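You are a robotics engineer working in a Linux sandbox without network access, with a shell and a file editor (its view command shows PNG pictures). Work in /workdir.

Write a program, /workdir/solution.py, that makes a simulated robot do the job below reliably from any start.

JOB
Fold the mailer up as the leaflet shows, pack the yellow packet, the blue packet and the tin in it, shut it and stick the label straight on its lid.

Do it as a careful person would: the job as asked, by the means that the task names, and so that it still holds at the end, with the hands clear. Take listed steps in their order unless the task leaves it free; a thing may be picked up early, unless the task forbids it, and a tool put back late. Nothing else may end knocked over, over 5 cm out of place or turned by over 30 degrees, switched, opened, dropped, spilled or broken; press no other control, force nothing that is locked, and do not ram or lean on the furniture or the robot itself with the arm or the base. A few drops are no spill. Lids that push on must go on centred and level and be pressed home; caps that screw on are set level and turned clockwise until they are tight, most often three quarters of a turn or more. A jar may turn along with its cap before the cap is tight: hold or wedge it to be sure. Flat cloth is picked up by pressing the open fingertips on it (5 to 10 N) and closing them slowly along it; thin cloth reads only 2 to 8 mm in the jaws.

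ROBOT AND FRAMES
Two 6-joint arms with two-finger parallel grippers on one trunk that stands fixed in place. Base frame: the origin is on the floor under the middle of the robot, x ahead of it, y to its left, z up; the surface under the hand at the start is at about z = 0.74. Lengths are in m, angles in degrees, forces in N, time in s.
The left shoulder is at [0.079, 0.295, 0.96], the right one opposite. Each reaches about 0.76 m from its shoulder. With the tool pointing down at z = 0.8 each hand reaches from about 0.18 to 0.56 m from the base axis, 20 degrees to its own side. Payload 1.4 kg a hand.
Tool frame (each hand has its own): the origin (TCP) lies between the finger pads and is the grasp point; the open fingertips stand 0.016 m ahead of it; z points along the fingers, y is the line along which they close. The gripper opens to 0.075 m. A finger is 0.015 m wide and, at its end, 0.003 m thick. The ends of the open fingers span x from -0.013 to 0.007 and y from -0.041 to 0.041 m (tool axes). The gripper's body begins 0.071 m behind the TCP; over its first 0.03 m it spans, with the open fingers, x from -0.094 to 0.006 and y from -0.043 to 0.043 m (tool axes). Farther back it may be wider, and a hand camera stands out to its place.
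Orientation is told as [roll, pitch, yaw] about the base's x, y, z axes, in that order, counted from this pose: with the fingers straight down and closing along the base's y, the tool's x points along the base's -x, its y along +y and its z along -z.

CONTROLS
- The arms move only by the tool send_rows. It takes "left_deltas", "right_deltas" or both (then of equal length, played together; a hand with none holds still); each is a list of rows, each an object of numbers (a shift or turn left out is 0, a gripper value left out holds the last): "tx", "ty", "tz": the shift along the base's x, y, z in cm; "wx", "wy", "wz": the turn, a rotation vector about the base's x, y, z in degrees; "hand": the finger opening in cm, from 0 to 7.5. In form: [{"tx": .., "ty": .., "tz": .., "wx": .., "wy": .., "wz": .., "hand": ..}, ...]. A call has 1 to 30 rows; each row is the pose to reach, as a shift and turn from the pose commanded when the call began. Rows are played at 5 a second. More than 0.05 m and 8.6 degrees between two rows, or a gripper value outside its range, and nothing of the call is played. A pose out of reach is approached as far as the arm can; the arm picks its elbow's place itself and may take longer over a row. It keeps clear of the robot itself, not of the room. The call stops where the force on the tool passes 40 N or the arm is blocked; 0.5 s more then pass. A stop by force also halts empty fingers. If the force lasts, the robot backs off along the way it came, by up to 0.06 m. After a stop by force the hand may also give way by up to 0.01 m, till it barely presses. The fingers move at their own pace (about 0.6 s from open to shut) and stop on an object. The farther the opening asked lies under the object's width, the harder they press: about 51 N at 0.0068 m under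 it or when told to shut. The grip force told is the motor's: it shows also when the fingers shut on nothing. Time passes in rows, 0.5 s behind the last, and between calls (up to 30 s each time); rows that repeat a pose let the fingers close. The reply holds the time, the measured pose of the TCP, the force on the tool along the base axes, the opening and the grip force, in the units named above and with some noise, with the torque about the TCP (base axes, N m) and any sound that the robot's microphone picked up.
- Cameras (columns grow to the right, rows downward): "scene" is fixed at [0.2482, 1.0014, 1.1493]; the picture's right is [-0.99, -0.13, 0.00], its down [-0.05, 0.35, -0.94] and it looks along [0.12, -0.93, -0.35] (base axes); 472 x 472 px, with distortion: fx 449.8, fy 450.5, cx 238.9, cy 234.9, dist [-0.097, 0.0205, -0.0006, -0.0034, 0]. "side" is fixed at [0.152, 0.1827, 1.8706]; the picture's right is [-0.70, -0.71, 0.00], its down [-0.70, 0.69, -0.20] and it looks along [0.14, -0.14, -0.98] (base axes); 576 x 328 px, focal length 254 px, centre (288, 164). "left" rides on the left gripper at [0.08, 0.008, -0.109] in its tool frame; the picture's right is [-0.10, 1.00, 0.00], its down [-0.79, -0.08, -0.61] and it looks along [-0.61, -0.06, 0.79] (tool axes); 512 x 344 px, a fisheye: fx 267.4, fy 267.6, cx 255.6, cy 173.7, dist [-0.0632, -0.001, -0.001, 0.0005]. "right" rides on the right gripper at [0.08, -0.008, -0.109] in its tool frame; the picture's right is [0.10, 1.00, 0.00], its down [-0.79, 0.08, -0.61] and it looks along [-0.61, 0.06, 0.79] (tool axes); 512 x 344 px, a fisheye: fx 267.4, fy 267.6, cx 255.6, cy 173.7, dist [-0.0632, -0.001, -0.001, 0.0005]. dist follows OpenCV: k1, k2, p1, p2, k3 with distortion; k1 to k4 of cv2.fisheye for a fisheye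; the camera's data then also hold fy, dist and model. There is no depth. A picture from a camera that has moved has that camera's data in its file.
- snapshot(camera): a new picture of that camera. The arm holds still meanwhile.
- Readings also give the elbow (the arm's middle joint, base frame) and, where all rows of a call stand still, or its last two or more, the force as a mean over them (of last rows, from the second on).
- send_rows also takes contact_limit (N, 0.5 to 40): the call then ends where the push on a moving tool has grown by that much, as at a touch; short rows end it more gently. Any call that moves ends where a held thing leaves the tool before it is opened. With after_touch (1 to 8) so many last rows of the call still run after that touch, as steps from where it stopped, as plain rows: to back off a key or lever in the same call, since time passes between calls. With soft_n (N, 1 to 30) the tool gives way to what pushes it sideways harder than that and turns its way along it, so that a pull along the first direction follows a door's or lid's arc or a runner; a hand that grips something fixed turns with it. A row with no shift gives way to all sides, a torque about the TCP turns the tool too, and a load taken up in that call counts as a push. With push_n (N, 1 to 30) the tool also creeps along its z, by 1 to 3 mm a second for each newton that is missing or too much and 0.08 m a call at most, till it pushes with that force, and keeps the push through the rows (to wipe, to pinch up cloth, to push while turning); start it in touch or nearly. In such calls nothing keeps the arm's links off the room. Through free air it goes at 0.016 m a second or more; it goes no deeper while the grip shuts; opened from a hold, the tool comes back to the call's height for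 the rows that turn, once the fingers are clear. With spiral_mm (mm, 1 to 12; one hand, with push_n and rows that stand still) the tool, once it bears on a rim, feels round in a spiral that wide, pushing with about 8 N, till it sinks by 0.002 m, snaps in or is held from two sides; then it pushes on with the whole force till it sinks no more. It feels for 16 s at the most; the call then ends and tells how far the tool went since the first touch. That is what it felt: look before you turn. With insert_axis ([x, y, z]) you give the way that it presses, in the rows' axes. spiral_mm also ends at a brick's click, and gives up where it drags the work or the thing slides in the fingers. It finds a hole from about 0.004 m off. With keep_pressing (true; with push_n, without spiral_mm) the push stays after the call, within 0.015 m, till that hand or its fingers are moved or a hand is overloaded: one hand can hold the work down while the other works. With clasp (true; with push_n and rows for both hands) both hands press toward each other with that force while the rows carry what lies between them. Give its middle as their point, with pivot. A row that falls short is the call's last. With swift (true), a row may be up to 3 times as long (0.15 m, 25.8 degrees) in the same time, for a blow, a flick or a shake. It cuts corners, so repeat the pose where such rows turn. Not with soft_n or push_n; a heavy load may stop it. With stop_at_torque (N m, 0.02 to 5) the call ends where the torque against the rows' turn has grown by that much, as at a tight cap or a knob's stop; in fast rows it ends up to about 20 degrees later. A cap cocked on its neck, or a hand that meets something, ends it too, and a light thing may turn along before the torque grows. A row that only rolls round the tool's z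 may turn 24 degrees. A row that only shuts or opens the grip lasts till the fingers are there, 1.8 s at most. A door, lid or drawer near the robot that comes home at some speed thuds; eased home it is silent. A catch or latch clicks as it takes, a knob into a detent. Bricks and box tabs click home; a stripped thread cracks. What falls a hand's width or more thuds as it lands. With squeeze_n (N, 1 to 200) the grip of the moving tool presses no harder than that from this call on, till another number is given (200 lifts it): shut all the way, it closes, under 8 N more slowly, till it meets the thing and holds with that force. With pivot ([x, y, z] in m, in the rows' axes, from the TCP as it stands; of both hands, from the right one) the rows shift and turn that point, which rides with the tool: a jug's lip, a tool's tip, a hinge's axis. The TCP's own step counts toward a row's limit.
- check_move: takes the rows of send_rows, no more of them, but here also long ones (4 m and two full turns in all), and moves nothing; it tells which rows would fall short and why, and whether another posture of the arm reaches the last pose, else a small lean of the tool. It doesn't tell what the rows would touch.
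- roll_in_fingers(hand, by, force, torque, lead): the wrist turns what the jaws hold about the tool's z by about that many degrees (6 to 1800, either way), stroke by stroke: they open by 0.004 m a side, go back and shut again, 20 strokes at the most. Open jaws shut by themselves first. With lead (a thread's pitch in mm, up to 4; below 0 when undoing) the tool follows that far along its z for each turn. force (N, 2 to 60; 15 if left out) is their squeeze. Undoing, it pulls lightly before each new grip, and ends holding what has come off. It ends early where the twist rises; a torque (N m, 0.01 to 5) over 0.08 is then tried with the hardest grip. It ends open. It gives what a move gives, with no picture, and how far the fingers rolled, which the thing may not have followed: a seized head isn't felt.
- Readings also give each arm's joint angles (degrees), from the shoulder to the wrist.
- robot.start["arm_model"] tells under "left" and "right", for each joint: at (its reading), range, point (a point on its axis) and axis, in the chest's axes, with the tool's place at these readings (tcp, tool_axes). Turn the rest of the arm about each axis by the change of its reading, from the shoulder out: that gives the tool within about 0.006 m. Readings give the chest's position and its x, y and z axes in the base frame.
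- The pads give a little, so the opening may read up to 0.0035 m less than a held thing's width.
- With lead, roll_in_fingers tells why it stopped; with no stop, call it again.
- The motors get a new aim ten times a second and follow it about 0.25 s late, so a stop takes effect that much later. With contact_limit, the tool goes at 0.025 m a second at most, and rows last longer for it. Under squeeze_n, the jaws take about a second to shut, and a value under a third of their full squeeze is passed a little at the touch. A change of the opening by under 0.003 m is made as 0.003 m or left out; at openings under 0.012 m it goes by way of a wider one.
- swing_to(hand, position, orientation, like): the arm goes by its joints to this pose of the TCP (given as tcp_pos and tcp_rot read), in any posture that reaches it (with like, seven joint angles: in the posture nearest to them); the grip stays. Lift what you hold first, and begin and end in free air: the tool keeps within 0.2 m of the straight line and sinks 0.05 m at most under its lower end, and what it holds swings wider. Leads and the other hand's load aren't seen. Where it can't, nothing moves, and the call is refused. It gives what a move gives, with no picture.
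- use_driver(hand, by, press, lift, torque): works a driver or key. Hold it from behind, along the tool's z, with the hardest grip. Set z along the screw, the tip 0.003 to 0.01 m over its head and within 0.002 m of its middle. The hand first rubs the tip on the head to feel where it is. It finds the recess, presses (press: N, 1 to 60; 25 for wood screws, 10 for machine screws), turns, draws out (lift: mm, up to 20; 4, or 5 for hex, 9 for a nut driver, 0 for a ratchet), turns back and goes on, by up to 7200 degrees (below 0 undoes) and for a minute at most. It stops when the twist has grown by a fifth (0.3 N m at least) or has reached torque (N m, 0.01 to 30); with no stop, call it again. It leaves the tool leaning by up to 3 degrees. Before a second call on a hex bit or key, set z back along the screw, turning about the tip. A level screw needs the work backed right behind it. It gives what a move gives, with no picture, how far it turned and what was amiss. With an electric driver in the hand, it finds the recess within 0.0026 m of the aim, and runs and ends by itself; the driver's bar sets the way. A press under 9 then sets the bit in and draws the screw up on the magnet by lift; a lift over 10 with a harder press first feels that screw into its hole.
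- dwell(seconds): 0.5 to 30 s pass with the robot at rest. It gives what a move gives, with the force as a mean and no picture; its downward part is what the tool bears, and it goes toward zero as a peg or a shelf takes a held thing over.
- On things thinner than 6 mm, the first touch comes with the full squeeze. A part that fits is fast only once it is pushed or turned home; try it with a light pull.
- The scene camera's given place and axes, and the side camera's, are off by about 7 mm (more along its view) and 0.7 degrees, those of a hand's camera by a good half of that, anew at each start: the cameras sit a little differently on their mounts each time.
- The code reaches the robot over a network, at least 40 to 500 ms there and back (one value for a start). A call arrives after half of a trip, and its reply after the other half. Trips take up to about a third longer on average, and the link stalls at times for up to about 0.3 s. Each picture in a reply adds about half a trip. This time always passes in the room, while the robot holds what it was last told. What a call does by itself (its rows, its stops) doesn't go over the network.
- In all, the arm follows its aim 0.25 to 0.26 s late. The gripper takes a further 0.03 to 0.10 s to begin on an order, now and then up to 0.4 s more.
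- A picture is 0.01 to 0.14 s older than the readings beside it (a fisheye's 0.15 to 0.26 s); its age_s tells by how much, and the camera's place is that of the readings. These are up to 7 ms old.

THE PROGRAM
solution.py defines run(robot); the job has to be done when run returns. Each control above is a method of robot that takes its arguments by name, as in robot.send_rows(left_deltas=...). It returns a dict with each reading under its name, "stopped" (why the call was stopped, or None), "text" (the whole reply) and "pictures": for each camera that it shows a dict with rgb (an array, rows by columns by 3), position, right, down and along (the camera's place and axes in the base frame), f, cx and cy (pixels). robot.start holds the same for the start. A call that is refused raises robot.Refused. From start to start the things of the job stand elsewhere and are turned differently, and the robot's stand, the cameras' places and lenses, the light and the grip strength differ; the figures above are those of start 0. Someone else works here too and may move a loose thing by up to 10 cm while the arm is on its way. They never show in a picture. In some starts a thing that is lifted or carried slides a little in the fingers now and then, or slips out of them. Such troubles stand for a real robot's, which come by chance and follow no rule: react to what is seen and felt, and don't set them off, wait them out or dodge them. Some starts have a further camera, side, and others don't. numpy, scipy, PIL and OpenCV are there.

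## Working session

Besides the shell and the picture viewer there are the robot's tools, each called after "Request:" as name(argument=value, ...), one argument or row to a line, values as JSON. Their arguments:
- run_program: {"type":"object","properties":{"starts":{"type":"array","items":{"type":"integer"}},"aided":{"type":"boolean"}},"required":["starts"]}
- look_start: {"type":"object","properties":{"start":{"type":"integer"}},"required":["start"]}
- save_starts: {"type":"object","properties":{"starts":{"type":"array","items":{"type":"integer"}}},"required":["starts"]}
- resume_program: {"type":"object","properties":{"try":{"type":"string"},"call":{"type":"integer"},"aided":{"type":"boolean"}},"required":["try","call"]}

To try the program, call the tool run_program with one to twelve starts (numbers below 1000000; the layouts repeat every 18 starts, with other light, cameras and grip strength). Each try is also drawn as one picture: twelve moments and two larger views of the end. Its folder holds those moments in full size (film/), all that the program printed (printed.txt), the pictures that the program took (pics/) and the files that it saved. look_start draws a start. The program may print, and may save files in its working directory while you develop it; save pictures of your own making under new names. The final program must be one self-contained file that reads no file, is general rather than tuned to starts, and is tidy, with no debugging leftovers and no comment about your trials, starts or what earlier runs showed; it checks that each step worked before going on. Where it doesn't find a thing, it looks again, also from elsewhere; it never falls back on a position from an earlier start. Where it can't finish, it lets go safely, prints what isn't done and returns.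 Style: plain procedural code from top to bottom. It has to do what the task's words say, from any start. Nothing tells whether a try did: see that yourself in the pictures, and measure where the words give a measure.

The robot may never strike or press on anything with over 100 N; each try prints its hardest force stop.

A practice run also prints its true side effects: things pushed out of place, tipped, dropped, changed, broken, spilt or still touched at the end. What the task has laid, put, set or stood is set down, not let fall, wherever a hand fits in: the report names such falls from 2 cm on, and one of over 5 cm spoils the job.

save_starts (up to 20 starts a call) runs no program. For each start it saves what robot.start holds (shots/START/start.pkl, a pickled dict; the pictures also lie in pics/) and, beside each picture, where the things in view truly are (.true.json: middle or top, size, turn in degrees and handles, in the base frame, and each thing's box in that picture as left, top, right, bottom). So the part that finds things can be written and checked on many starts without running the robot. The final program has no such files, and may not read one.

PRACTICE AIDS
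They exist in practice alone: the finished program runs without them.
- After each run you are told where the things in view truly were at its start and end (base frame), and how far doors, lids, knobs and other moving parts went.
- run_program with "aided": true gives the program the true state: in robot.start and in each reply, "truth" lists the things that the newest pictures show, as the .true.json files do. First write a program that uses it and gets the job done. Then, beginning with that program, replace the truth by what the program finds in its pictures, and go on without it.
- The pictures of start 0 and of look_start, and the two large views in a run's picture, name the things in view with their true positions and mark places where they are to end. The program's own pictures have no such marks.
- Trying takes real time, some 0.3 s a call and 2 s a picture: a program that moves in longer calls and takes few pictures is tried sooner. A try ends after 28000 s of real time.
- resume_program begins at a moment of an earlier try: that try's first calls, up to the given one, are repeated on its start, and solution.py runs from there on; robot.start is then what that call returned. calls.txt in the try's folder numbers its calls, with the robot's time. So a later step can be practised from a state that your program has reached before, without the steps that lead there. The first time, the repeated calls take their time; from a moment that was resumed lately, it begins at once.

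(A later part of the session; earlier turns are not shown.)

```bash
cd /workdir; cmp solution.py tmp/solution_099.py && echo same; wc -l solution.py; ls src; wc -l src/*; cat src/f_label.py
```

```text
same
2223 solution.py
a_base.py
b_blank.py
c_model.py
c_see.py
c_table.py
d_fold.py
dbg.py
e_lid.py
f_label.py
g_run.py
   442 src/a_base.py
   236 src/b_blank.py
    44 src/c_model.py
   316 src/c_see.py
   343 src/c_table.py
   462 src/d_fold.py
   122 src/dbg.py
   270 src/e_lid.py
   161 src/f_label.py
    44 src/g_run.py
  2440 total


# ---------------------------------------------------------------- the label

FREE = 72  # mm of the label that stick out of the jaws
LABEL_WAYS = list(product((1, -1), range(-20, 21, 5), (64, 67, 70, 73, 76)))  # the tool's roll, skew and pitch


def label_pose(frame, way, y, z, pitch, opening=0, finger=-1, down=0):
    """A waypoint for the finger on the label's sticky side (-1) or on its face (1)."""
    R = turn((1, 0, 0), -pitch) @ turn(UP, way[1]) @ axes((0, 1, 0), (way[0], 0, 0))
    return frame @ tool((0, y, z), R, (0, finger * np.sign(R[1, 1]) * opening / 2, 16)), -down * UP, opening


def lid_frame(box):
    """Where the label belongs on the shut mailer."""
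    return box @ pose(p=(0.012, 0, 0.075))


def label_ease(box, way):
    """How well the label can be taken and laid this way. The flatter the tool, the less the label has to be bent."""
    taking = ((-51, 45, 76, OPEN), (-28, 8, way[2]), (30, 0, way[2]), (25, 110, way[2]))
    laying = ((10, 77, 60), (-22, 9, 60), (-22, 9, 90, 30), (22, 0, 95, 44, 1), (8, 40, 90, 75, 1))
    taking = [label_pose(S["feeder"], way, *values)[0] for values in taking]
    laying = [label_pose(lid_frame(box), way, *values)[0] for values in laying]
    covers = [balls("right", T) for T in taking]
    stand = min((from_block(centres, *STAND) - radii).min() for centres, radii in covers) * 1000
    reach = min(spare("right", T) for T in taking + laying)
    return min(reach, 14) + min(stand, 18) - 0.4 * abs(way[1]) - 0.3 * way[2]


def push_mailer(goal):
    """Push the shut mailer to the right with the open left fingers."""
    R, start = lean(0, 45), S["box"]
    use_tip("left")
    glide("left", at((-165, 0, 150), lean(0, 40)), 70)
    go("left", at((-120, 0, 25), R), rest=0)
    go("left", [between(start, goal, s) @ tool((-90, 0, 25), R) for s in np.linspace(0, 1, 6)], step=0.012)
    S["box"] = goal
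    go("left", [at((-120, 0, 40), R), at((-165, 0, 150), lean(0, 40))])


def take_label(way):
    """Hook the label's overhanging end up with one finger, pinch it with the other, and peel it off the feeder."""
    def near(y, z, opening=0, down=0, pitch=way[2]):
        return label_pose(place, way, y, z, pitch, opening, -1, down)

    def hooked(bend, opening, more=0):
        y = -13.7 - 30 * cosd(bend) + 13 * cosd(way[2]) / sind(way[2])
        return near(y + more, 30 * sind(bend) - 13, opening)

    use_tip("right")
    place = S["feeder"]
    glide("right", near(-51, 45, OPEN, pitch=76)[0], OPEN)
    view = look("right")
    fits = [fit_label(view, place @ pose(p=(0, y, 0))) for y in (0, 0.015, 0.03)]
    place = next((fit for fit in fits if fit is not None), None)
    lab2("hover")  #DBG
    if place is None:
        search_label()
        return False
    for y in (30, 0):  # pressed down, its far part stays put while the end is raised
        go("right", near(y, 10), step=0.02, rest=0)
        go("right", [near(y, 0, 0, down) for down in (0, 6, 6, 0)] + [near(y, 10)], step=0.004, rest=0)
    wide, bend = (np.interp(way[2], (64, 76), ends) for ends in ((38, 57), (43, 50)))
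    go("right", near(-52, 30, wide), step=0.02, rest=0)
    go("right", [near(-52, 0, wide), hooked(0, wide, -9)], step=0.008)
    go("right", [hooked(0, wide), hooked(20, wide)], step=0.002)
    go("right", [hooked(angle, wide) for angle in np.linspace(20, bend, 4)[1:]], step=0.0015)
    look("right"); lab2("hooked")  #DBG
    closing = [hooked(bend, wide - 6, -1.5), hooked(bend, 29, -1), hooked(bend, 20)]
    go("right", closing, step=0.001, rest=4, squeeze_n=8)
    look("right"); lab2("closing")  #DBG
    if width("right") > 25:  # it has doubled up between the fingers
        go("right", [near(-38, 10, 50), near(-45, 0, 50), near(-53, 0, 50)], step=0.002, squeeze_n=200)
        go("right", near(-53, 45, OPEN), step=0.008)
        return False
    go("right", [hooked(bend + 2, opening, 0.7) for opening in (15, 10, 5, 0)], rest=4, squeeze_n=200)
    go("right", near(-18, 40), step=0.005, rest=0)
    go("right", [near(10, 70), near(25, 110)], step=0.008, rest=4)
    view = look("right")
    lab2("off")  #DBG
    spots = apply(place, np.array(list(product((-24, -18, -12, 12, 18, 24), (25, 30, 35, 40), [0]))) / 1000)
    print("#DBG spots", np.median(sample(view["light"], project(view, spots))) / np.percentile(view["light"], 70))
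    return np.median(sample(view["light"], project(view, spots))) < 0.8 * np.percentile(view["light"], 70)


def lay_label(way):
    """Set the label's free end on the lid, roll it down, and peel the fingers off it."""
    def place(*values):
        return label_pose(lid_frame(S["box"]), way, *values)

    def swung(angle, radius, lift=0):
        return place(46.5 - radius * cosd(angle), radius * sind(angle) + lift, 60)

    glide("right", swung(60, FREE, 45)[0])
    known = S["box"]
    find_mailer()
    if gap(known, S["box"])[0] < 0.015:  # the earlier pictures were taken from nearer by
        S["box"] = known
    go("right", swung(60, FREE, 25), rest=0)
    lab("above")  #DBG
    go("right", swung(60, FREE, -4), step=0.004)
    rolling = [swung(angle, FREE - less, -less) for angle, less in ((50, 3), (40, 3), (30, 3), (20, 2.5))]
    go("right", rolling + [swung(8, FREE - 3)], step=0.005)
    lab("laid"); lab3("laid", way)  #DBG
    go("right", [place(-22, 7, 60, 0, -1, down) for down in (1, 2, 3)], rest=5)  # so that it lies flat and sticks
    lab3("tacked", way)  #DBG
    height = tip_place("right")[2] - LABEL_HEIGHT * 1000
    go("right", [place(-22, height, 60 + opening, opening) for opening in range(0, 31, 6)], step=0.005)
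    lab3("opened", way)  #DBG
    for y in (22, 8):
        go("right", place(y, 7, 92, y + 22, 1), rest=1)
        go("right", [place(y, 0, 95, y + 22, 1, down) for down in (0, 4, 4, 0)], step=0.004, rest=0)
        go("right", place(y, 7, 95, y + 22, 1) if y > 8 else place(y, 0, 95, y + 22, 1, 4))
        lab3("down", way)  #DBG
    go("right", [place(8, 0, 95, opening, 1, 4) for opening in range(33, 76, 3)])
    lab3("peeled", way)  #DBG
    go("right", [place(8, 0, 95, 75, 1), place(8, 40, 90, 75, 1)], step=0.006)
    lab("lifted"); lab3("lifted", way)  #DBG


def press_label(way):
    """Press the label down all along its length."""
    def place(y, z, down=0):
        return label_pose(lid_frame(S["box"]), way, y, z, pitch, 0, 1, down)

    def ease(pitch):
        return min(10, *(spare("right", label_pose(lid_frame(S["box"]), way, y, 0, pitch)[0]) for y in (-40, 40)))

    pitch = max((90, 80, 70, 60), key=ease)
    go("right", place(0, 30), rest=0)
    for y in (0, 10, 20, 30, 40, -10, -20, -30, -40):
        go("right", place(y, 9), rest=0)
        go("right", [place(y, 0), place(y, 0, 5), place(y, 0, 5), place(y, 0), place(y, 9)], step=0.004, rest=0)
    go("right", label_pose(lid_frame(S["box"]), way, 0, 50, 70)[0])
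    lab("pressed")  #DBG


def label_mailer():
    """Move the mailer over to the feeder, stick the label on, and see that it lies straight on the shut lid."""
    search_label()
    glide("right", parked("right"))
    x, y = S["box"][0, 3] + 0.02, max(S["feeder"][1, 3] + 0.21, -0.06)
    goals = [on_table(x, y, yaw) for yaw in (-82, -72, -62)]
    push_mailer(max(goals, key=lambda box: max(label_ease(box, way) for way in LABEL_WAYS)))
    find_mailer()
    glide("left", parked("left"), OPEN)
    checkpoint("pushed")  #DBG
    way = max(LABEL_WAYS, key=lambda way: label_ease(S["box"], way))
    print("#DBG way", way, label_ease(S["box"], way), flat(S["box"]))
    repeat(take_label, "the label could not be taken off its feeder", way, times=6)
    lay_label(way)
    locate()
    press_label(way)
    place = find_stuck_label(overlook("right", lid_frame(S["box"])[:3, 3], 0.25))
    glide("right", parked("right"), OPEN)
    if place is None or abs(place[2]) > 6 or abs(place[1]) > 0.018:
        raise Failed("the label does not lie straight on the lid")
    if not locate("lid") or S["angles"]["lid"] < 82:
        raise Failed("the lid is not seen to be shut")
```

```bash
cd /workdir; ls; ls tools; cat tools/design.py; ls tries 2>/dev/null | tail -30; cat src/g_run.py
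```

```text
exp.py
lib0.py
lib1.py
pics
runs
shots
solution.py
src
start0
tmp
tools
build.py
design.py
dry.py
ed.py
final.py
fit0.py
fit1.py
geo.py
layouts.py
lg
locs.py
locv.py
scan.py
sheet.py
tracer.py
"""offline clearance model. from design import *"""
import glob,sys,numpy as np
exec(''.join(open(f).read() for f in sorted(glob.glob('/workdir/src/?_*.py'))))
from scipy.spatial import ConvexHull
np.set_printoptions(precision=1,suppress=True,linewidth=200)
S.update(offset={h:np.zeros(6) for h in HANDS})
LEV=[(16,-7,2),(0,-26,5),(-15,-44,9),(-35,-68,17),(-55,-92,22),(-62,-92,22)]  # z, xmin, thickness (convex hull)
def _hull(V):
    V=np.array(V,float); H=ConvexHull(V); E=np.unique(np.round(H.equations,6),axis=0)
    pts=[]
    for tri in H.simplices:
        a,b,c=V[tri]; n=int(max(np.linalg.norm(b-a),np.linalg.norm(c-a),np.linalg.norm(c-b))/14)+1
        pts+=[a+(b-a)*i/n+(c-a)*j/n for i in range(n+1) for j in range(n+1-i)]
    pts=np.array(pts); _,i=np.unique(np.round(pts/9),axis=0,return_index=True)
    return V,E,np.r_[V,pts[i]]
def _box(x,y,z): return [(a,b,c) for a in x for b in y for c in z]
FING={s:[_hull([(x,s*y,z) for z,x0,t in pr for x in (x0,6) for y in (0,t)]) for pr in (LEV[0:3],LEV[2:4],LEV[3:6])] for s in (1,-1)}
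BODY=[_hull(_box((-94,6),(-43,43),(-62,-90))),_hull([(-44+30*np.cos(a),30*np.sin(a),z) for a in np.arange(8)*np.pi/4 for z in (-88,-190)]),
      _hull(_box((-20,70),(-14,14),(-110,-126))),_hull(_box((66,100),(-24,24),(-100,-132)))]
def parts(w): return [(V,E,P,np.array([0,s*w/2,0])) for s in (1,-1) for V,E,P in FING[s]]+[(V,E,P,np.zeros(3)) for V,E,P in BODY]
def sdf(T,w,P,skip=0):
    """mm distance of base points P (m) from gripper at T, opening w mm; skip=1 leaves out the last 31 mm of the fingers, 2 the last 51"""
    Q=(P-T[:3,3])@T[:3,:3]*1000; d=np.full(len(Q),999.)
    for i,(V,E,_,o) in enumerate(parts(w)):
        if i<6 and i%3<skip: continue
        d=np.minimum(d,((Q-o)@E[:,:3].T+E[:,3]).max(1))
    return d
_pc={}
def gpoints(T,w,verts=False):
    k=(round(w),verts)
    if k not in _pc: _pc[k]=np.vstack([(V if verts else P)+o for V,E,P,o in parts(w)])/1000
    return apply(T,_pc[k])
def links(h,T):
    p,w,_=chain(h,ik(h,T)[0]); return [(p[0],p[1],.042),(p[1],p[2],.038),(p[2],p[3],.038),(p[3]+.05*w,p[3]+.066*w,.038)]
def capd(L,P):
    d=np.full(len(P),999.)
    for a,b,r in L:
        t=np.clip((P-a)@(b-a)/((b-a)@(b-a)),0,1); d=np.minimum(d,(np.linalg.norm(P-a-t[:,None]*(b-a),axis=1)-r)*1000)
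    return d
def _samples(poly):
    poly=np.array(poly,np.float32); P=[*poly]+[a+(b-a)*s for a,b in zip(poly,np.roll(poly,-1,0)) for s in np.arange(0,1,5/np.linalg.norm(b-a))]
    lo,hi=poly.min(0),poly.max(0)
    P+=[(x,y) for x in np.arange(lo[0]+6,hi[0],12) for y in np.arange(lo[1]+6,hi[1],12) if cv2.pointPolygonTest(poly,(float(x),float(y)),False)>0]
    return np.c_[np.array(P)/1000,np.full(len(P),CARD/2)]
SAMP={n:_samples(p[3]) for n,p in PANELS.items()}
def check(box,angles,hands,touch={},extra=None):
    """hands: {h:(T,w mm)}; touch: {h:{panel: skip level}} -> dict of clearances (mm) and joint margins (deg)"""
    F=folded(angles); out={}
    PP={n:apply(box@F[n],SAMP[n]) for n in PANELS}; allp=np.vstack(list(PP.values())); idx=np.cumsum([0]+[len(v) for v in PP.values()])
    L={h:links(h,T) for h,(T,w) in hands.items()}
    for h,(T,w) in hands.items():
        d=np.minimum(sdf(T,w,allp),capd(L[h][1:],allp))-1.35; best=(999,'')
        for i,n in enumerate(PP):
            m=d[idx[i]:idx[i+1]].min(); k=touch.get(h,{}).get(n,0)
            if k==.5:
                sel=((PP[n]-T[:3,3])@T[:3,2])<0.003; m=sdf(T,w,PP[n][sel]).min()-1.35+7 if sel.any() else 99
            elif k: m=99 if k>2 else sdf(T,w,PP[n],k).min()-1.35+(4 if k==1 else 0)
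            if m<best[0]: best=(m,n)
        out[h[0]+' card']=best
        V=gpoints(T,w,True); far=((V-T[:3,3])@T[:3,2])<-0.03
        out[h[0]+' table']=(min((V[far,2].min()-TABLE)*1000,min((min(a[2],b[2])-r-TABLE)*1000 for a,b,r in L[h][1:])),'')
        P=np.vstack([V]+[[b] for a,b,r in L[h][1:]]); r=np.r_[np.zeros(len(V)),.04,.04,.04]
        e=np.c_[P[:,0]-.145,abs(P[:,1])-.45,abs(P[:,2]-.865)-.03]; out[h[0]+' plate']=((np.linalg.norm(np.maximum(e,0),axis=1)+np.minimum(e.max(1),0)-r).min()*1000,'')
        out[h[0]+' own']=(capd([(shoulder(h)-UP*.08,shoulder(h)+UP*.0,.05),L[h][0]],V).min(),'')
        q,m=ik(h,T); out[h[0]+' joint']=(m,'q%d'%(np.minimum(q-LIMITS[:,0],LIMITS[:,1]-q).argmin()+1) if q[2]+BEND-.3>np.radians(m)+1e-6 else 'far')
        if extra is not None: out[h[0]+' extra']=(min(sdf(T,w,extra).min(),capd(L[h][1:],extra).min()),'')
    if len(hands)==2:
        (a,(Ta,wa)),(b,(Tb,wb))=hands.items(); Pa,Pb=gpoints(Ta,wa),gpoints(Tb,wb)
        C=np.vstack([np.linspace(p,q,8) for p,q,r in L[b]])
        out['hands']=(min(sdf(Ta,wa,Pb).min(),capd(L[a],Pb).min(),capd(L[b],Pa).min(),capd(L[a],C).min()-40),'')
    return out
WANT={'own':40,'card':10,'table':12,'plate':42,'joint':14,'hands':55,'extra':20}
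def worst(states):
    W={}
    for i,s in enumerate(states):
        for k,(v,n) in check(*s).items():
            if k not in W or v<W[k][0]: W[k]=(v,n,i)
    return W
def cost(states,want=WANT):
    c=0
    for s in states:
        for k,(v,n) in check(*s).items():
            w=want[k.split()[-1]]; c+=max(0,1-v/w)**2+0.01*np.exp(-np.clip(v/w,0,9))
    return c
def report(states): print('  '.join(f'{k}={v:.0f}{"("+n+")" if n else ""}@{i}' for k,(v,n,i) in worst(states).items() if v<60))
def optimise(f,x0,sig,iters=30,pop=24,seed=0,extra=lambda x:0,want=WANT):
    rng=np.random.default_rng(seed); m=np.array(x0,float); C=np.diag(np.array(sig,float)**2); best=(cost(f(m),want)+extra(m),m)
    for _ in range(iters):
        X=rng.multivariate_normal(m,C,pop); c=np.array([cost(f(x),want)+extra(x) for x in X]); o=c.argsort()[:pop//4]
        if c[o[0]]<best[0]: best=(c[o[0]],X[o[0]])
        D=X[o]-m; C=.75*C+.25*D.T@D/len(D); m=X[o].mean(0)
    print('cost %.2f'%best[0],np.round(best[1]).astype(int).tolist()); report(f(best[1])); return best[1]
def draw(states,name='/workdir/tmp/a.png',eye=(1,0.0,0.75),size=330,k=520,cols=4):
    ims=[]; R=axes(-np.array(eye,float),cross(-np.array(eye,float),UP)*1.0)
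    for box,angles,hands,*_ in states:
        F=folded(angles); c=box[:3,3]+[0,0,.08]; polys=[]
        for n,p in PANELS.items(): polys.append((apply(box@F[n],np.c_[np.array(p[3])/1000,np.zeros(len(p[3]))]),(190,160,250),0))
        for h,(T,w) in hands.items():
            for V,E,P,o in parts(w): polys.append((apply(T,(V+o)/1000),(200,120,60) if h=='left' else (60,170,60),1))
            for a,b,r in links(h,T)[1:]: polys.append((np.vstack([p+r*np.array([np.cos(t)*R[:,0]+np.sin(t)*R[:,1] for t in np.arange(8)*np.pi/4]) for p in (a,b)]),(210,210,210),1))
        im=np.full((size,size,3),255,np.uint8)
        for P,col,hull in sorted(polys,key=lambda p:-(p[0].mean(0)@R[:,2])+(0 if p[0][:,2].max()>TABLE+.005 else -9)):
            px=(((P-c)@R)[:,:2]*k+size/2).astype(np.int32); px=cv2.convexHull(px) if hull else px
            cv2.fillPoly(im,[px],col); cv2.polylines(im,[px],True,(0,0,0))
        ims.append(im)
    ims+=[ims[0]*0]*(-len(ims)%cols); cv2.imwrite(name,np.vstack([np.hstack(ims[i:i+cols]) for i in range(0,len(ims),cols)]))
LAB={0:(0.346,-0.384,-119),2:(0.405,-0.336,-126),5:(0.266,-0.317,-97),9:(0.372,-0.199,-118),10:(0.268,-0.288,-102),11:(.467,-.322,-115),13:(0.399,-0.279,-112),15:(.566,-.298,-123),16:(0.425,-0.234,-127),17:(.532,-.321,-107)}
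def feeder(s):
    T=on_table(*LAB[s]); return apply(T,np.array([(x,y,.077) for x in np.linspace(-.06,.06,7) for y in np.linspace(-.021,.097,7)]+[(x,-.045,.077) for x in (-.03,0,.03)]+[(-.06,y,z) for y in np.linspace(-.021,.097,7) for z in (.01,.04)]))
FEED=np.vstack([feeder(s) for s in (9,10,13,15,16)])
def spatula(heading,psi,phi,sigma,sgn):
    fwd=np.array([cosd(heading),sind(heading),0]); R=axes(-UP,sgn*cross(fwd,-UP))
    return turn(UP,sgn*psi)@R@turn((1,0,0),-sgn*phi)@turn((0,1,0),-sigma)
def grasp(angles,panel,x,y,heading,roll): return folded(angles)[panel]@tool((x,y,1.35),lean(heading,90,roll),(0,0,0))

def astride(hand,tilt,back=0): return turn((1,0,0),back)@lean(90+90*SIDE[hand],tilt,90*SIDE[hand])
SHELL={'front':89,'back':89.5}|{h+' '+k:90 for h in HANDS for k in('front ear','back ear','outer','top','inner')}


# ---------------------------------------------------------------- the job

def withdraw(hand):
    """Set down a good that is held, let go, and take the hand up and out of the way."""
    S["aim"][hand] = true_pose(hand)
    if hand == "left" and holds_good() and S["grip"][hand] == 0:
        for _ in range(60):
            go(hand, shifted(S["aim"][hand], -0.004 * UP))
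            if true_pose(hand)[2, 3] > S["aim"][hand][2, 3] + 0.005:
                break
    go(hand, S["aim"][hand], min(width(hand) + 20, OPEN))
    draw_back(hand, 80)
    glide(hand, shifted(parked(hand), UP * 0.05))


STEPS = (("finding the blank", calibrate),
         ("finding the goods and the label", set_out),
         ("making room", clear_goods),
         ("turning the blank", turn_blank),
         ("the front and back walls", fold_long_walls),
         ("turning the mailer", face_robot),
         ("the side walls", fold_sides),
         ("packing", pack),
         ("the lid's flaps", fold_flaps),
         ("shutting", shut),
         ("the label", label_mailer))


def run(robot):
    """Do the steps in their order; where one cannot be done, let go and say what is left."""
    start_up(robot)
    for i, (_, step) in enumerate(STEPS):
        try:
            step()
            checkpoint(step.__name__)  #DBG
        except (Failed, robot.Refused, ValueError) as trouble:
            print(f"Stopped because {trouble}. Not done: {', '.join(name for name, _ in STEPS[i:])}.")
            for hand in HANDS:
                with suppress(Failed, robot.Refused, ValueError):
                    withdraw(hand)
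            return
    print("The mailer is folded, packed, shut and labelled.")
```

```bash
cd /workdir; cat src/a_base.py
```

```text
"""Fold a roll-end mailer, pack it, shut it and label it with two arms.

The arms are first calibrated on the flat blank's outline. From then on the mailer is followed by fitting a model of
its hinged panels to the pictures, and the fingertips are led in the mailer's own frame: origin in the middle of its
base, X along its long side, Y toward the lid. Poses are 4 x 4 matrices in metres; places on the mailer, on the label
and on the tool, and finger openings, are written in mm. Forces are set through the known softness of the joints.
"""
import re
from contextlib import suppress
from itertools import product

import cv2
import numpy as np
from scipy.ndimage import map_coordinates
from scipy.optimize import least_squares
from scipy.spatial.transform import Rotation

HANDS = ("left", "right")
SIDE = {"left": -1, "right": 1}
OTHER = {"left": "right", "right": "left"}
TABLE = 0.74
UP = np.array([0.0, 0.0, 1.0])
OPEN = 75
S = {}  # everything that the program knows about the robot and the scene


class Failed(Exception):
    """A step could not be done."""


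def repeat(step, trouble, *arguments, times=3):
    """Do a step until it tells that it has worked."""
    for _ in range(times):
        if step(*arguments):
            return
        print("#DBG again", trouble, arguments)
    raise Failed(trouble)


# ---------------------------------------------------------------- geometry

def sind(a):
    return np.sin(np.radians(a))


def cosd(a):
    return np.cos(np.radians(a))


def wrap(a):
    return (a + 180) % 360 - 180


def unit(v):
    v = np.asarray(v, float)
    return v / np.linalg.norm(v)


def cross(a, b):
    return np.array([a[1] * b[2] - a[2] * b[1], a[2] * b[0] - a[0] * b[2], a[0] * b[1] - a[1] * b[0]])


def rot(v):
    return cv2.Rodrigues(np.asarray(v, float))[0]


def rotvec(R):
    return Rotation.from_matrix(R).as_rotvec()


def turn(axis, degrees):
    return rot(np.asarray(axis, float) * np.radians(degrees))


def pose(R=np.eye(3), p=(0, 0, 0)):
    T = np.eye(4)
    T[:3, :3], T[:3, 3] = R, p
    return T


def inv(T):
    return pose(T[:3, :3].T, -T[:3, :3].T @ T[:3, 3])


def apply(T, P):
    return np.asarray(P, float) @ T[:3, :3].T + T[:3, 3]


def nudge(x):
    return pose(rot(x[:3]), x[3:6])


def shifted(T, d):
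    return pose(T[:3, :3], T[:3, 3] + d)


def on_table(x, y, yaw):
    return pose(turn(UP, yaw), (x, y, TABLE))


def flat(T):
    """The x, y and yaw of a pose."""
    return np.array([T[0, 3], T[1, 3], np.degrees(np.arctan2(T[1, 0], T[0, 0]))])


def axes(z, x):
    """The rotation whose third axis is z and whose first lies nearest to x."""
    z = unit(z)
    x = unit(np.asarray(x, float) - z * (np.asarray(x, float) @ z))
    return np.stack([x, cross(z, x), z], 1)


def lean(heading, tilt, roll=0):
    """A tool that points down, tilted toward the heading; unrolled, its camera is on the underside."""
    return turn(UP, heading) @ turn((0, 1, 0), -tilt) @ np.diag([-1.0, 1, -1]) @ turn(UP, roll)


def tool(point, R, tip=(0, 0, 16)):
    """The pose with rotation R that has a point of the tool at the given point (both in mm)."""
    return pose(R, (np.asarray(point, float) - R @ tip) / 1000)


def between(A, B, s):
    return pose(rot(rotvec(B[:3, :3] @ A[:3, :3].T) * s) @ A[:3, :3], A[:3, 3] + (B[:3, 3] - A[:3, 3]) * s)


def gap(A, B):
    """Distance (m) and angle (degrees) between two poses."""
    c = (np.trace(B[:3, :3] @ A[:3, :3].T) - 1) / 2
    return np.linalg.norm(B[:3, 3] - A[:3, 3]), np.degrees(np.arccos(np.clip(c, -1, 1)))


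# ---------------------------------------------------------------- arm kinematics

LIMITS = np.radians([[-148, 173], [-88, 118], [2, 175], [-88, 88], [2, 178], [-118, 118]])
UPPER, FORE, WRIST, BEND = 0.264, 0.2522, 0.074, np.radians(-13.76)
TCP = np.array([0.044, 0, 0.1663])


def shoulder(hand):
    return np.array([0.06, -0.3 * SIDE[hand], 0.96])


def chain(hand, q):
    """Shoulder, elbow, wrist and hand joint, the axis of the last but one joint, and the tool's pose."""
    sg = SIDE[hand]
    out = np.array([np.cos(q[0]), sg * np.sin(q[0]), 0])
    lean = np.array([q[1], q[1] + q[2] + BEND, q[1] + q[2] + q[3], q[1] + q[2] + q[3] - np.pi / 2])
    d = np.outer(np.sin(lean), out) + np.outer(np.cos(lean), UP)
    points = shoulder(hand) + np.cumsum([0.02 * out, UPPER * d[0], FORE * d[1], WRIST * d[2]], 0)
    R = rot(-sg * d[3] * (q[4] - np.pi / 2)) @ np.stack([-d[3], cross(UP, out), d[2]], 1) @ rot(UP * sg * q[5])
    return points, d[3], pose(R, points[3] + R @ TCP)


def fk(hand, q):
    return chain(hand, q)[2]


def jacobian(hand, q, point):
    """Rows: how each joint moves a point that rides with the tool (first three) and turns the tool."""
    points, swing, T = chain(hand, q)
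    sg = SIDE[hand]
    level = np.array([-sg * np.sin(q[0]), np.cos(q[0]), 0])
    spins = np.array([sg * UP, level, level, level, -sg * swing, sg * T[:3, 2]])
    return np.c_[np.cross(spins, point - np.vstack([shoulder(hand), points, points[3]])), spins]


def ik(hand, T):
    """Joint angles for a tool pose, and the degrees left to the nearest limit."""
    sg, R = SIDE[hand], T[:3, :3]
    w = T[:3, 3] - R @ TCP - shoulder(hand)
    heading = np.arctan2(w[1], w[0])
    out = np.array([np.cos(heading), np.sin(heading), 0])
    left = cross(UP, out)
    lean = np.arctan2(R[:, 2] @ out, R[2, 2]) % (2 * np.pi)
    u = np.sin(lean) * out + np.cos(lean) * UP
    a = np.sin(lean) * UP - np.cos(lean) * out
    swing = np.arctan2(R[:, 2] @ left, R[:, 2] @ u)
    roll = np.arctan2(R[:, 0] @ (np.cos(swing) * left - np.sin(swing) * u), -R[:, 0] @ a)
    w = w - WRIST * u - 0.02 * out
    c = (w @ w - UPPER ** 2 - FORE ** 2) / (2 * UPPER * FORE)
    knee = np.arccos(np.clip(c, -1, 1))
    first = np.arctan2(w @ out, w[2]) - np.arctan2(FORE * np.sin(knee), UPPER + FORE * np.cos(knee))
    q = np.array([sg * heading, first, knee - BEND, lean - first - knee + BEND, np.pi / 2 - sg * swing, sg * roll])
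    stretch = knee - 0.3 if c < 1 else 0.7 - c
    return q, np.degrees(min((q - LIMITS[:, 0]).min(), (LIMITS[:, 1] - q).min(), stretch))


BALLS = np.array([(0, 0, 6, 12), (-12, 0, -22, 22), (-20, 0, -72, 44), (-66, 0, -72, 44), (-44, 0, -140, 36),
                  (30, 0, -117, 18), (82, 0, -116, 28)]) / 1000
STAND = (0, 0, 0.865), (0.145, 0.45, 0.03)  # the middle and half size of the plate that carries the arms
FEEDER = ((0, 0.038, -0.04), (0.06, 0.059, 0.04)), ((0, 0, -0.04), (0.03, 0.045, 0.04))  # the same, from the label


def balls(hand, T):
    """Centres and radii of balls that cover the hand and its arm."""
    (_, elbow, wrist, joint), swing, _ = chain(hand, ik(hand, T)[0])
    arm = np.vstack([np.linspace(elbow, wrist, 5), joint, joint + 0.06 * swing])
    return np.vstack([apply(T, BALLS[:, :3]), arm]), np.r_[BALLS[:, 3], [0.04] * len(arm)]


def from_block(points, middle, half):
    """How far points lie from an upright block."""
    return np.linalg.norm(np.maximum(abs(points - middle) - half, 0), axis=1)


def room_to_feeder(centres, radii):
    """How far balls stay from the feeder and its overhanging label."""
    centres = apply(inv(S["feeder"]), centres)
    return min((from_block(centres, *block) - radii).min() for block in FEEDER)


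def can_reach(hand, T, margin=8, room=0.0):
    """Whether the pose is within the joints' range and clear of the robot's stand, the table and the label feeder."""
    if spare(hand, T) < margin:
        return False
    centres, radii = balls(hand, T)
    stand = from_block(centres, *STAND) - 0.025
    stand = np.minimum(stand, from_block(centres, shoulder(hand) - 0.04 * UP, (0, 0, 0.04)) - 0.065)
    over_table = (centres[:, 2] - TABLE - radii)[2:].min() > 0.008
    return over_table and min((stand - radii).min(), room_to_feeder(centres, radii) - 0.002) > room


def apart(left, right):
    """The room between the two arms with their tools at these poses."""
    (a, r), (b, s) = balls("left", left), balls("right", right)
    return (np.linalg.norm(a[:, None] - b, axis=2) - r[:, None] - s).min()


def radial(hand, point):
    """Distance and heading of a point from the hand's shoulder."""
    x, y = np.asarray(point)[:2] - shoulder(hand)[:2]
    return np.hypot(x, y), np.degrees(np.arctan2(y, x))


# ---------------------------------------------------------------- moving

STIFFNESS = np.array([80.0, 80, 80, 10, 10, 10])  # N m per radian
LAG = np.radians([0.2, 0.33, 0.25, 0.25, 0.28, 0.18])  # by which friction keeps each joint behind its aim


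def read_pose(hand):
    reply = S["reply"]
    R = Rotation.from_euler("xyz", reply[hand + "_tcp_rot"], degrees=True).as_matrix()
    return pose(R @ np.diag([-1.0, 1, -1]), reply[hand + "_tcp_pos"])


def true_pose(hand, T=None):
    """The tool's pose with the calibrated joint offsets taken into account."""
    return fk(hand, ik(hand, read_pose(hand) if T is None else T)[0] + S["offset"][hand])


def spare(hand, T):
    """Degrees left to the nearest joint limit at a true tool pose."""
    q, margin = ik(hand, T)
    q = q - S["offset"][hand]
    return min(margin + 3, np.degrees(min((q - LIMITS[:, 0]).min(), (LIMITS[:, 1] - q).min())))


def width(hand):
    return S["reply"][hand + "_grip_width"] * 1000


def start_up(robot):
    S.clear()
    S.update(robot=robot, reply=robot.start, white={}, clicks=0, adrift=set())
    S.update(angles=dict.fromkeys(HINGES, 0), goods={}, packed=[], feeder=np.eye(4))
    S["offset"] = {h: np.zeros(6) for h in HANDS}
    S["mount"] = {h: np.zeros(6) for h in HANDS}
    S["slack"] = {h: np.zeros(6) for h in HANDS}
    S["push"] = {h: np.zeros(3) for h in HANDS}
    S["tip"] = {h: np.array([0, 0, 0.016]) for h in HANDS}
    S["grip"] = {h: OPEN for h in HANDS}
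    S["sent"] = {h: read_pose(h) for h in HANDS}
    S["aim"] = dict(S["sent"])
    for name, picture in robot.start["pictures"].items():
        S["white"][name] = white_point(picture["rgb"])


def send(commands, options):
    """Play commanded poses and finger openings as rows. Gives the row at which they ended early, else 0."""
    calls = {}
    for hand, poses in commands.items():
        base, rows = S["sent"][hand], []
        for T, opening in poses:
            values = [*((T[:3, 3] - base[:3, 3]) * 100), *np.degrees(rotvec(T[:3, :3] @ base[:3, :3].T)), opening / 10]
            rows.append(dict(zip(("tx", "ty", "tz", "wx", "wy", "wz", "hand"), map(float, values))))
        calls[hand + "_deltas"] = rows
    reply = S["reply"] = S["robot"].send_rows(**calls, **options)
    S["clicks"] += len(re.findall("click", "".join(re.findall("heard:.*", reply["text"]))))
    short = {hand: text for hand in HANDS for key, text in reply.items() if key.startswith(hand + " hand out of reach")}
    ended = reply["stopped"] or "".join(short.values())
    row = int(re.search(r"row (\d+)", ended + " row 1")[1]) if ended else 0
    if ended: print("#DBG stop", list(short), ended)  #DBG
    for hand in HANDS:
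        if reply["stopped"] or hand in short:
            S["sent"][hand], S["aim"][hand], S["push"][hand] = read_pose(hand), true_pose(hand), np.zeros(3)
            S["adrift"].add(hand)
        elif hand in commands:
            S["sent"][hand] = commands[hand][row - 1][0]
            S["aim"][hand] = true_pose(hand) if row else S["aim"][hand]
    return row


def anchor(hand):
    """After a stop the commanded pose is known only roughly: set it to the pose that was read."""
    if hand in S["adrift"] and not S["push"][hand].any() and ik(hand, read_pose(hand))[1] > 3:
        position, orientation, joints = (S["reply"][hand + key] for key in ("_tcp_pos", "_tcp_rot", "_joint angles"))
        with suppress(S["robot"].Refused):
            S["robot"].swing_to(hand=hand, position=position, orientation=orientation, like=joints)
            print("#DBG anchored", hand, (read_pose(hand) - S["sent"][hand])[:3, 3] * 1000)
            S["sent"][hand], S["aim"][hand] = read_pose(hand), true_pose(hand)
            S["adrift"].remove(hand)


def command(hand, T, push):
    """The pose to ask for so that the tool comes to T and presses there with the force `push`."""
    q = ik(hand, T)[0]
    bend = jacobian(hand, q, apply(T, S["tip"][hand]))[:, :3] @ push / STIFFNESS
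    return fk(hand, q - S["offset"][hand] + LAG * S["slack"][hand] + bend)


def move(paths, grips=None, step=0.035, twist=7.0, rest=2, patience=8, **options):
    """Lead the hands side by side through their waypoints, and take the way up again where it is cut short.

    A waypoint is a true tool pose, or a tuple of such a pose, the force to press with and maybe the fingers' opening.
    """
    for hand in paths:
        anchor(hand)
    S["grip"].update(grips or {})
    resting = {hand: [(S["aim"][hand], S["push"][hand])] for hand in HANDS}
    rows = {hand: [(S["aim"][hand], S["push"][hand], S["grip"][hand])] for hand in paths}
    for i in range(max(map(len, paths.values()))):
        legs, count = {}, 1
        for hand, path in paths.items():
            end = path[min(i, len(path) - 1)]
            end = end if isinstance(end, tuple) else (end, np.zeros(3))
            A, f, v, B, g, w = legs[hand] = (*rows[hand][-1], *end, rows[hand][-1][2])[:6]
            d, a = gap(A, B)
            far, round_ = gap(command(hand, A, f), command(hand, B, g))
            needed = max(d / step, a / twist, far / 0.04, round_ / 7.2, np.linalg.norm(g - f) / 3, abs(w - v) / 9)
            count = max(count, int(np.ceil(needed - 1e-3)))
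        for hand, (A, f, v, B, g, w) in legs.items():
            shares = np.arange(1, count + 1) / count
            rows[hand] += [(between(A, B, s), f + (g - f) * s, v + (w - v) * s) for s in shares]
    commands = {}
    dbg_rows(rows)  #DBG
    for hand, poses in rows.items():
        before, commands[hand] = ik(hand, poses[0][0])[0], []
        for T, push, opening in poses[1:]:
            q = ik(hand, T)[0]
            S["slack"][hand] = np.clip(S["slack"][hand] + (q - before) / (0.5 * LAG), -1, 1)
            commands[hand].append((command(hand, T, push), opening))
            before = q
        commands[hand] += commands[hand][-1:] * rest
        S["aim"][hand], S["push"][hand], S["grip"][hand] = poses[-1]
    for i in range(0, len(commands[hand]), 30):
        row = send({h: c[i:i + 30] for h, c in commands.items()}, options)
        stop = S["reply"]["stopped"]
        if row and (stop or i + row < len(rows[hand]) - 1):
            patience -= 3 if stop and "left the tool" not in stop else 1
            if patience < 0:
                raise Failed("an arm cannot go on: " + (stop or "its way is out of reach"))
            remaining = {h: poses[min(i + row + (not stop), len(poses) - 1):] for h, poses in rows.items()}
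            grips = {h: poses[0][2] for h, poses in remaining.items()}
            return move(resting | remaining, grips, step, twist, rest, patience, **options)
        if row:
            return


def go(hand, path, grip=None, **options):
    """Lead one hand through a waypoint or a list of them."""
    path = path if isinstance(path, list) else [path]
    move({hand: path}, None if grip is None else {hand: grip}, **options)


def joint_path(hand, A, B):
    """Poses on the way from A to B when all joints turn evenly."""
    a, b = ik(hand, A)[0], ik(hand, B)[0]
    count = int(np.degrees(abs(b - a).max()) / 5) + 1
    return [fk(hand, a + (b - a) * (i + 1) / count) for i in range(count)]


# ---------------------------------------------------------------- cameras

def nominal_mount(hand):
    sg = SIDE[hand]
    return pose(axes((-0.609, 0.0597 * sg, 0.791), (0.0975 * sg, 0.9952, 0)), (0.08, -0.008 * sg, -0.1093))


def white_point(rgb):
    pixels = rgb[::3, ::3].reshape(-1, 3).astype(float) + 1
    tint = pixels / pixels.mean(1, keepdims=True)
    grey = (np.ptp(tint, axis=1) < 0.25) & (pixels.mean(1) > 70)
    return np.median(tint[grey], 0) if grey.sum() > 100 else np.ones(3)


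def view_of(name, picture):
    """A picture with its colours balanced and its camera's best known pose."""
    view = dict(picture, name=name)
    view["pose"] = pose(axes(picture["along"], picture["right"]), picture["position"])
    if name in HANDS:
        view["joints"] = ik(name, view["pose"] @ inv(nominal_mount(name)))[0]
        view["pose"] = camera_pose(name, view["joints"], S["offset"][name], S["mount"][name])
    colour = cv2.GaussianBlur(picture["rgb"].astype(np.float32), (0, 0), 0.7) / S["white"][name].astype(np.float32)
    view["light"] = colour.mean(2)
    view["tint"] = colour / (view["light"][..., None] + 6)
    red, green, blue = view["tint"].transpose(2, 0, 1)
    view["pink"] = red - green - 2.5 * np.maximum(green - blue - 0.08, 0)
    return view


def camera_pose(hand, q, offset, mount):
    return fk(hand, q + offset) @ nominal_mount(hand) @ nudge(mount)


def look(name):
    return view_of(name, S["robot"].snapshot(camera=name)["pictures"][name])


def project(view, P, T=None):
    """Pixels of base-frame points; T stands in for the camera's pose."""
    T = view["pose"] if T is None else T
    x, y, z = np.moveaxis((np.asarray(P) - T[:3, 3]) @ T[:3, :3], -1, 0)
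    if view.get("model") == "fisheye":
        r = np.hypot(x, y) + 1e-12
        t = np.minimum(np.arctan2(r, z), 1.7)
        scale = t * np.polyval([*view["dist"][::-1], 1], t * t) / r
        u, v = x * scale, y * scale
    else:
        u, v = np.clip(x / np.maximum(z, 1e-6), -1.5, 1.5), np.clip(y / np.maximum(z, 1e-6), -1.5, 1.5)
        if "dist" in view:
            k1, k2, p1, p2, k3 = view["dist"]
            r2 = u * u + v * v
            scale = np.polyval([k3, k2, k1, 1], r2)
            u, v = (u * scale + 2 * p1 * u * v + p2 * (r2 + 2 * u * u),
                    v * scale + p1 * (r2 + 2 * v * v) + 2 * p2 * u * v)
    return np.stack([view["f"] * u + view["cx"], view.get("fy", view["f"]) * v + view["cy"]], -1)


def sample(image, pixels, outside=0.0):
    return map_coordinates(image, [pixels[..., 1], pixels[..., 0]], order=1, cval=outside)
```

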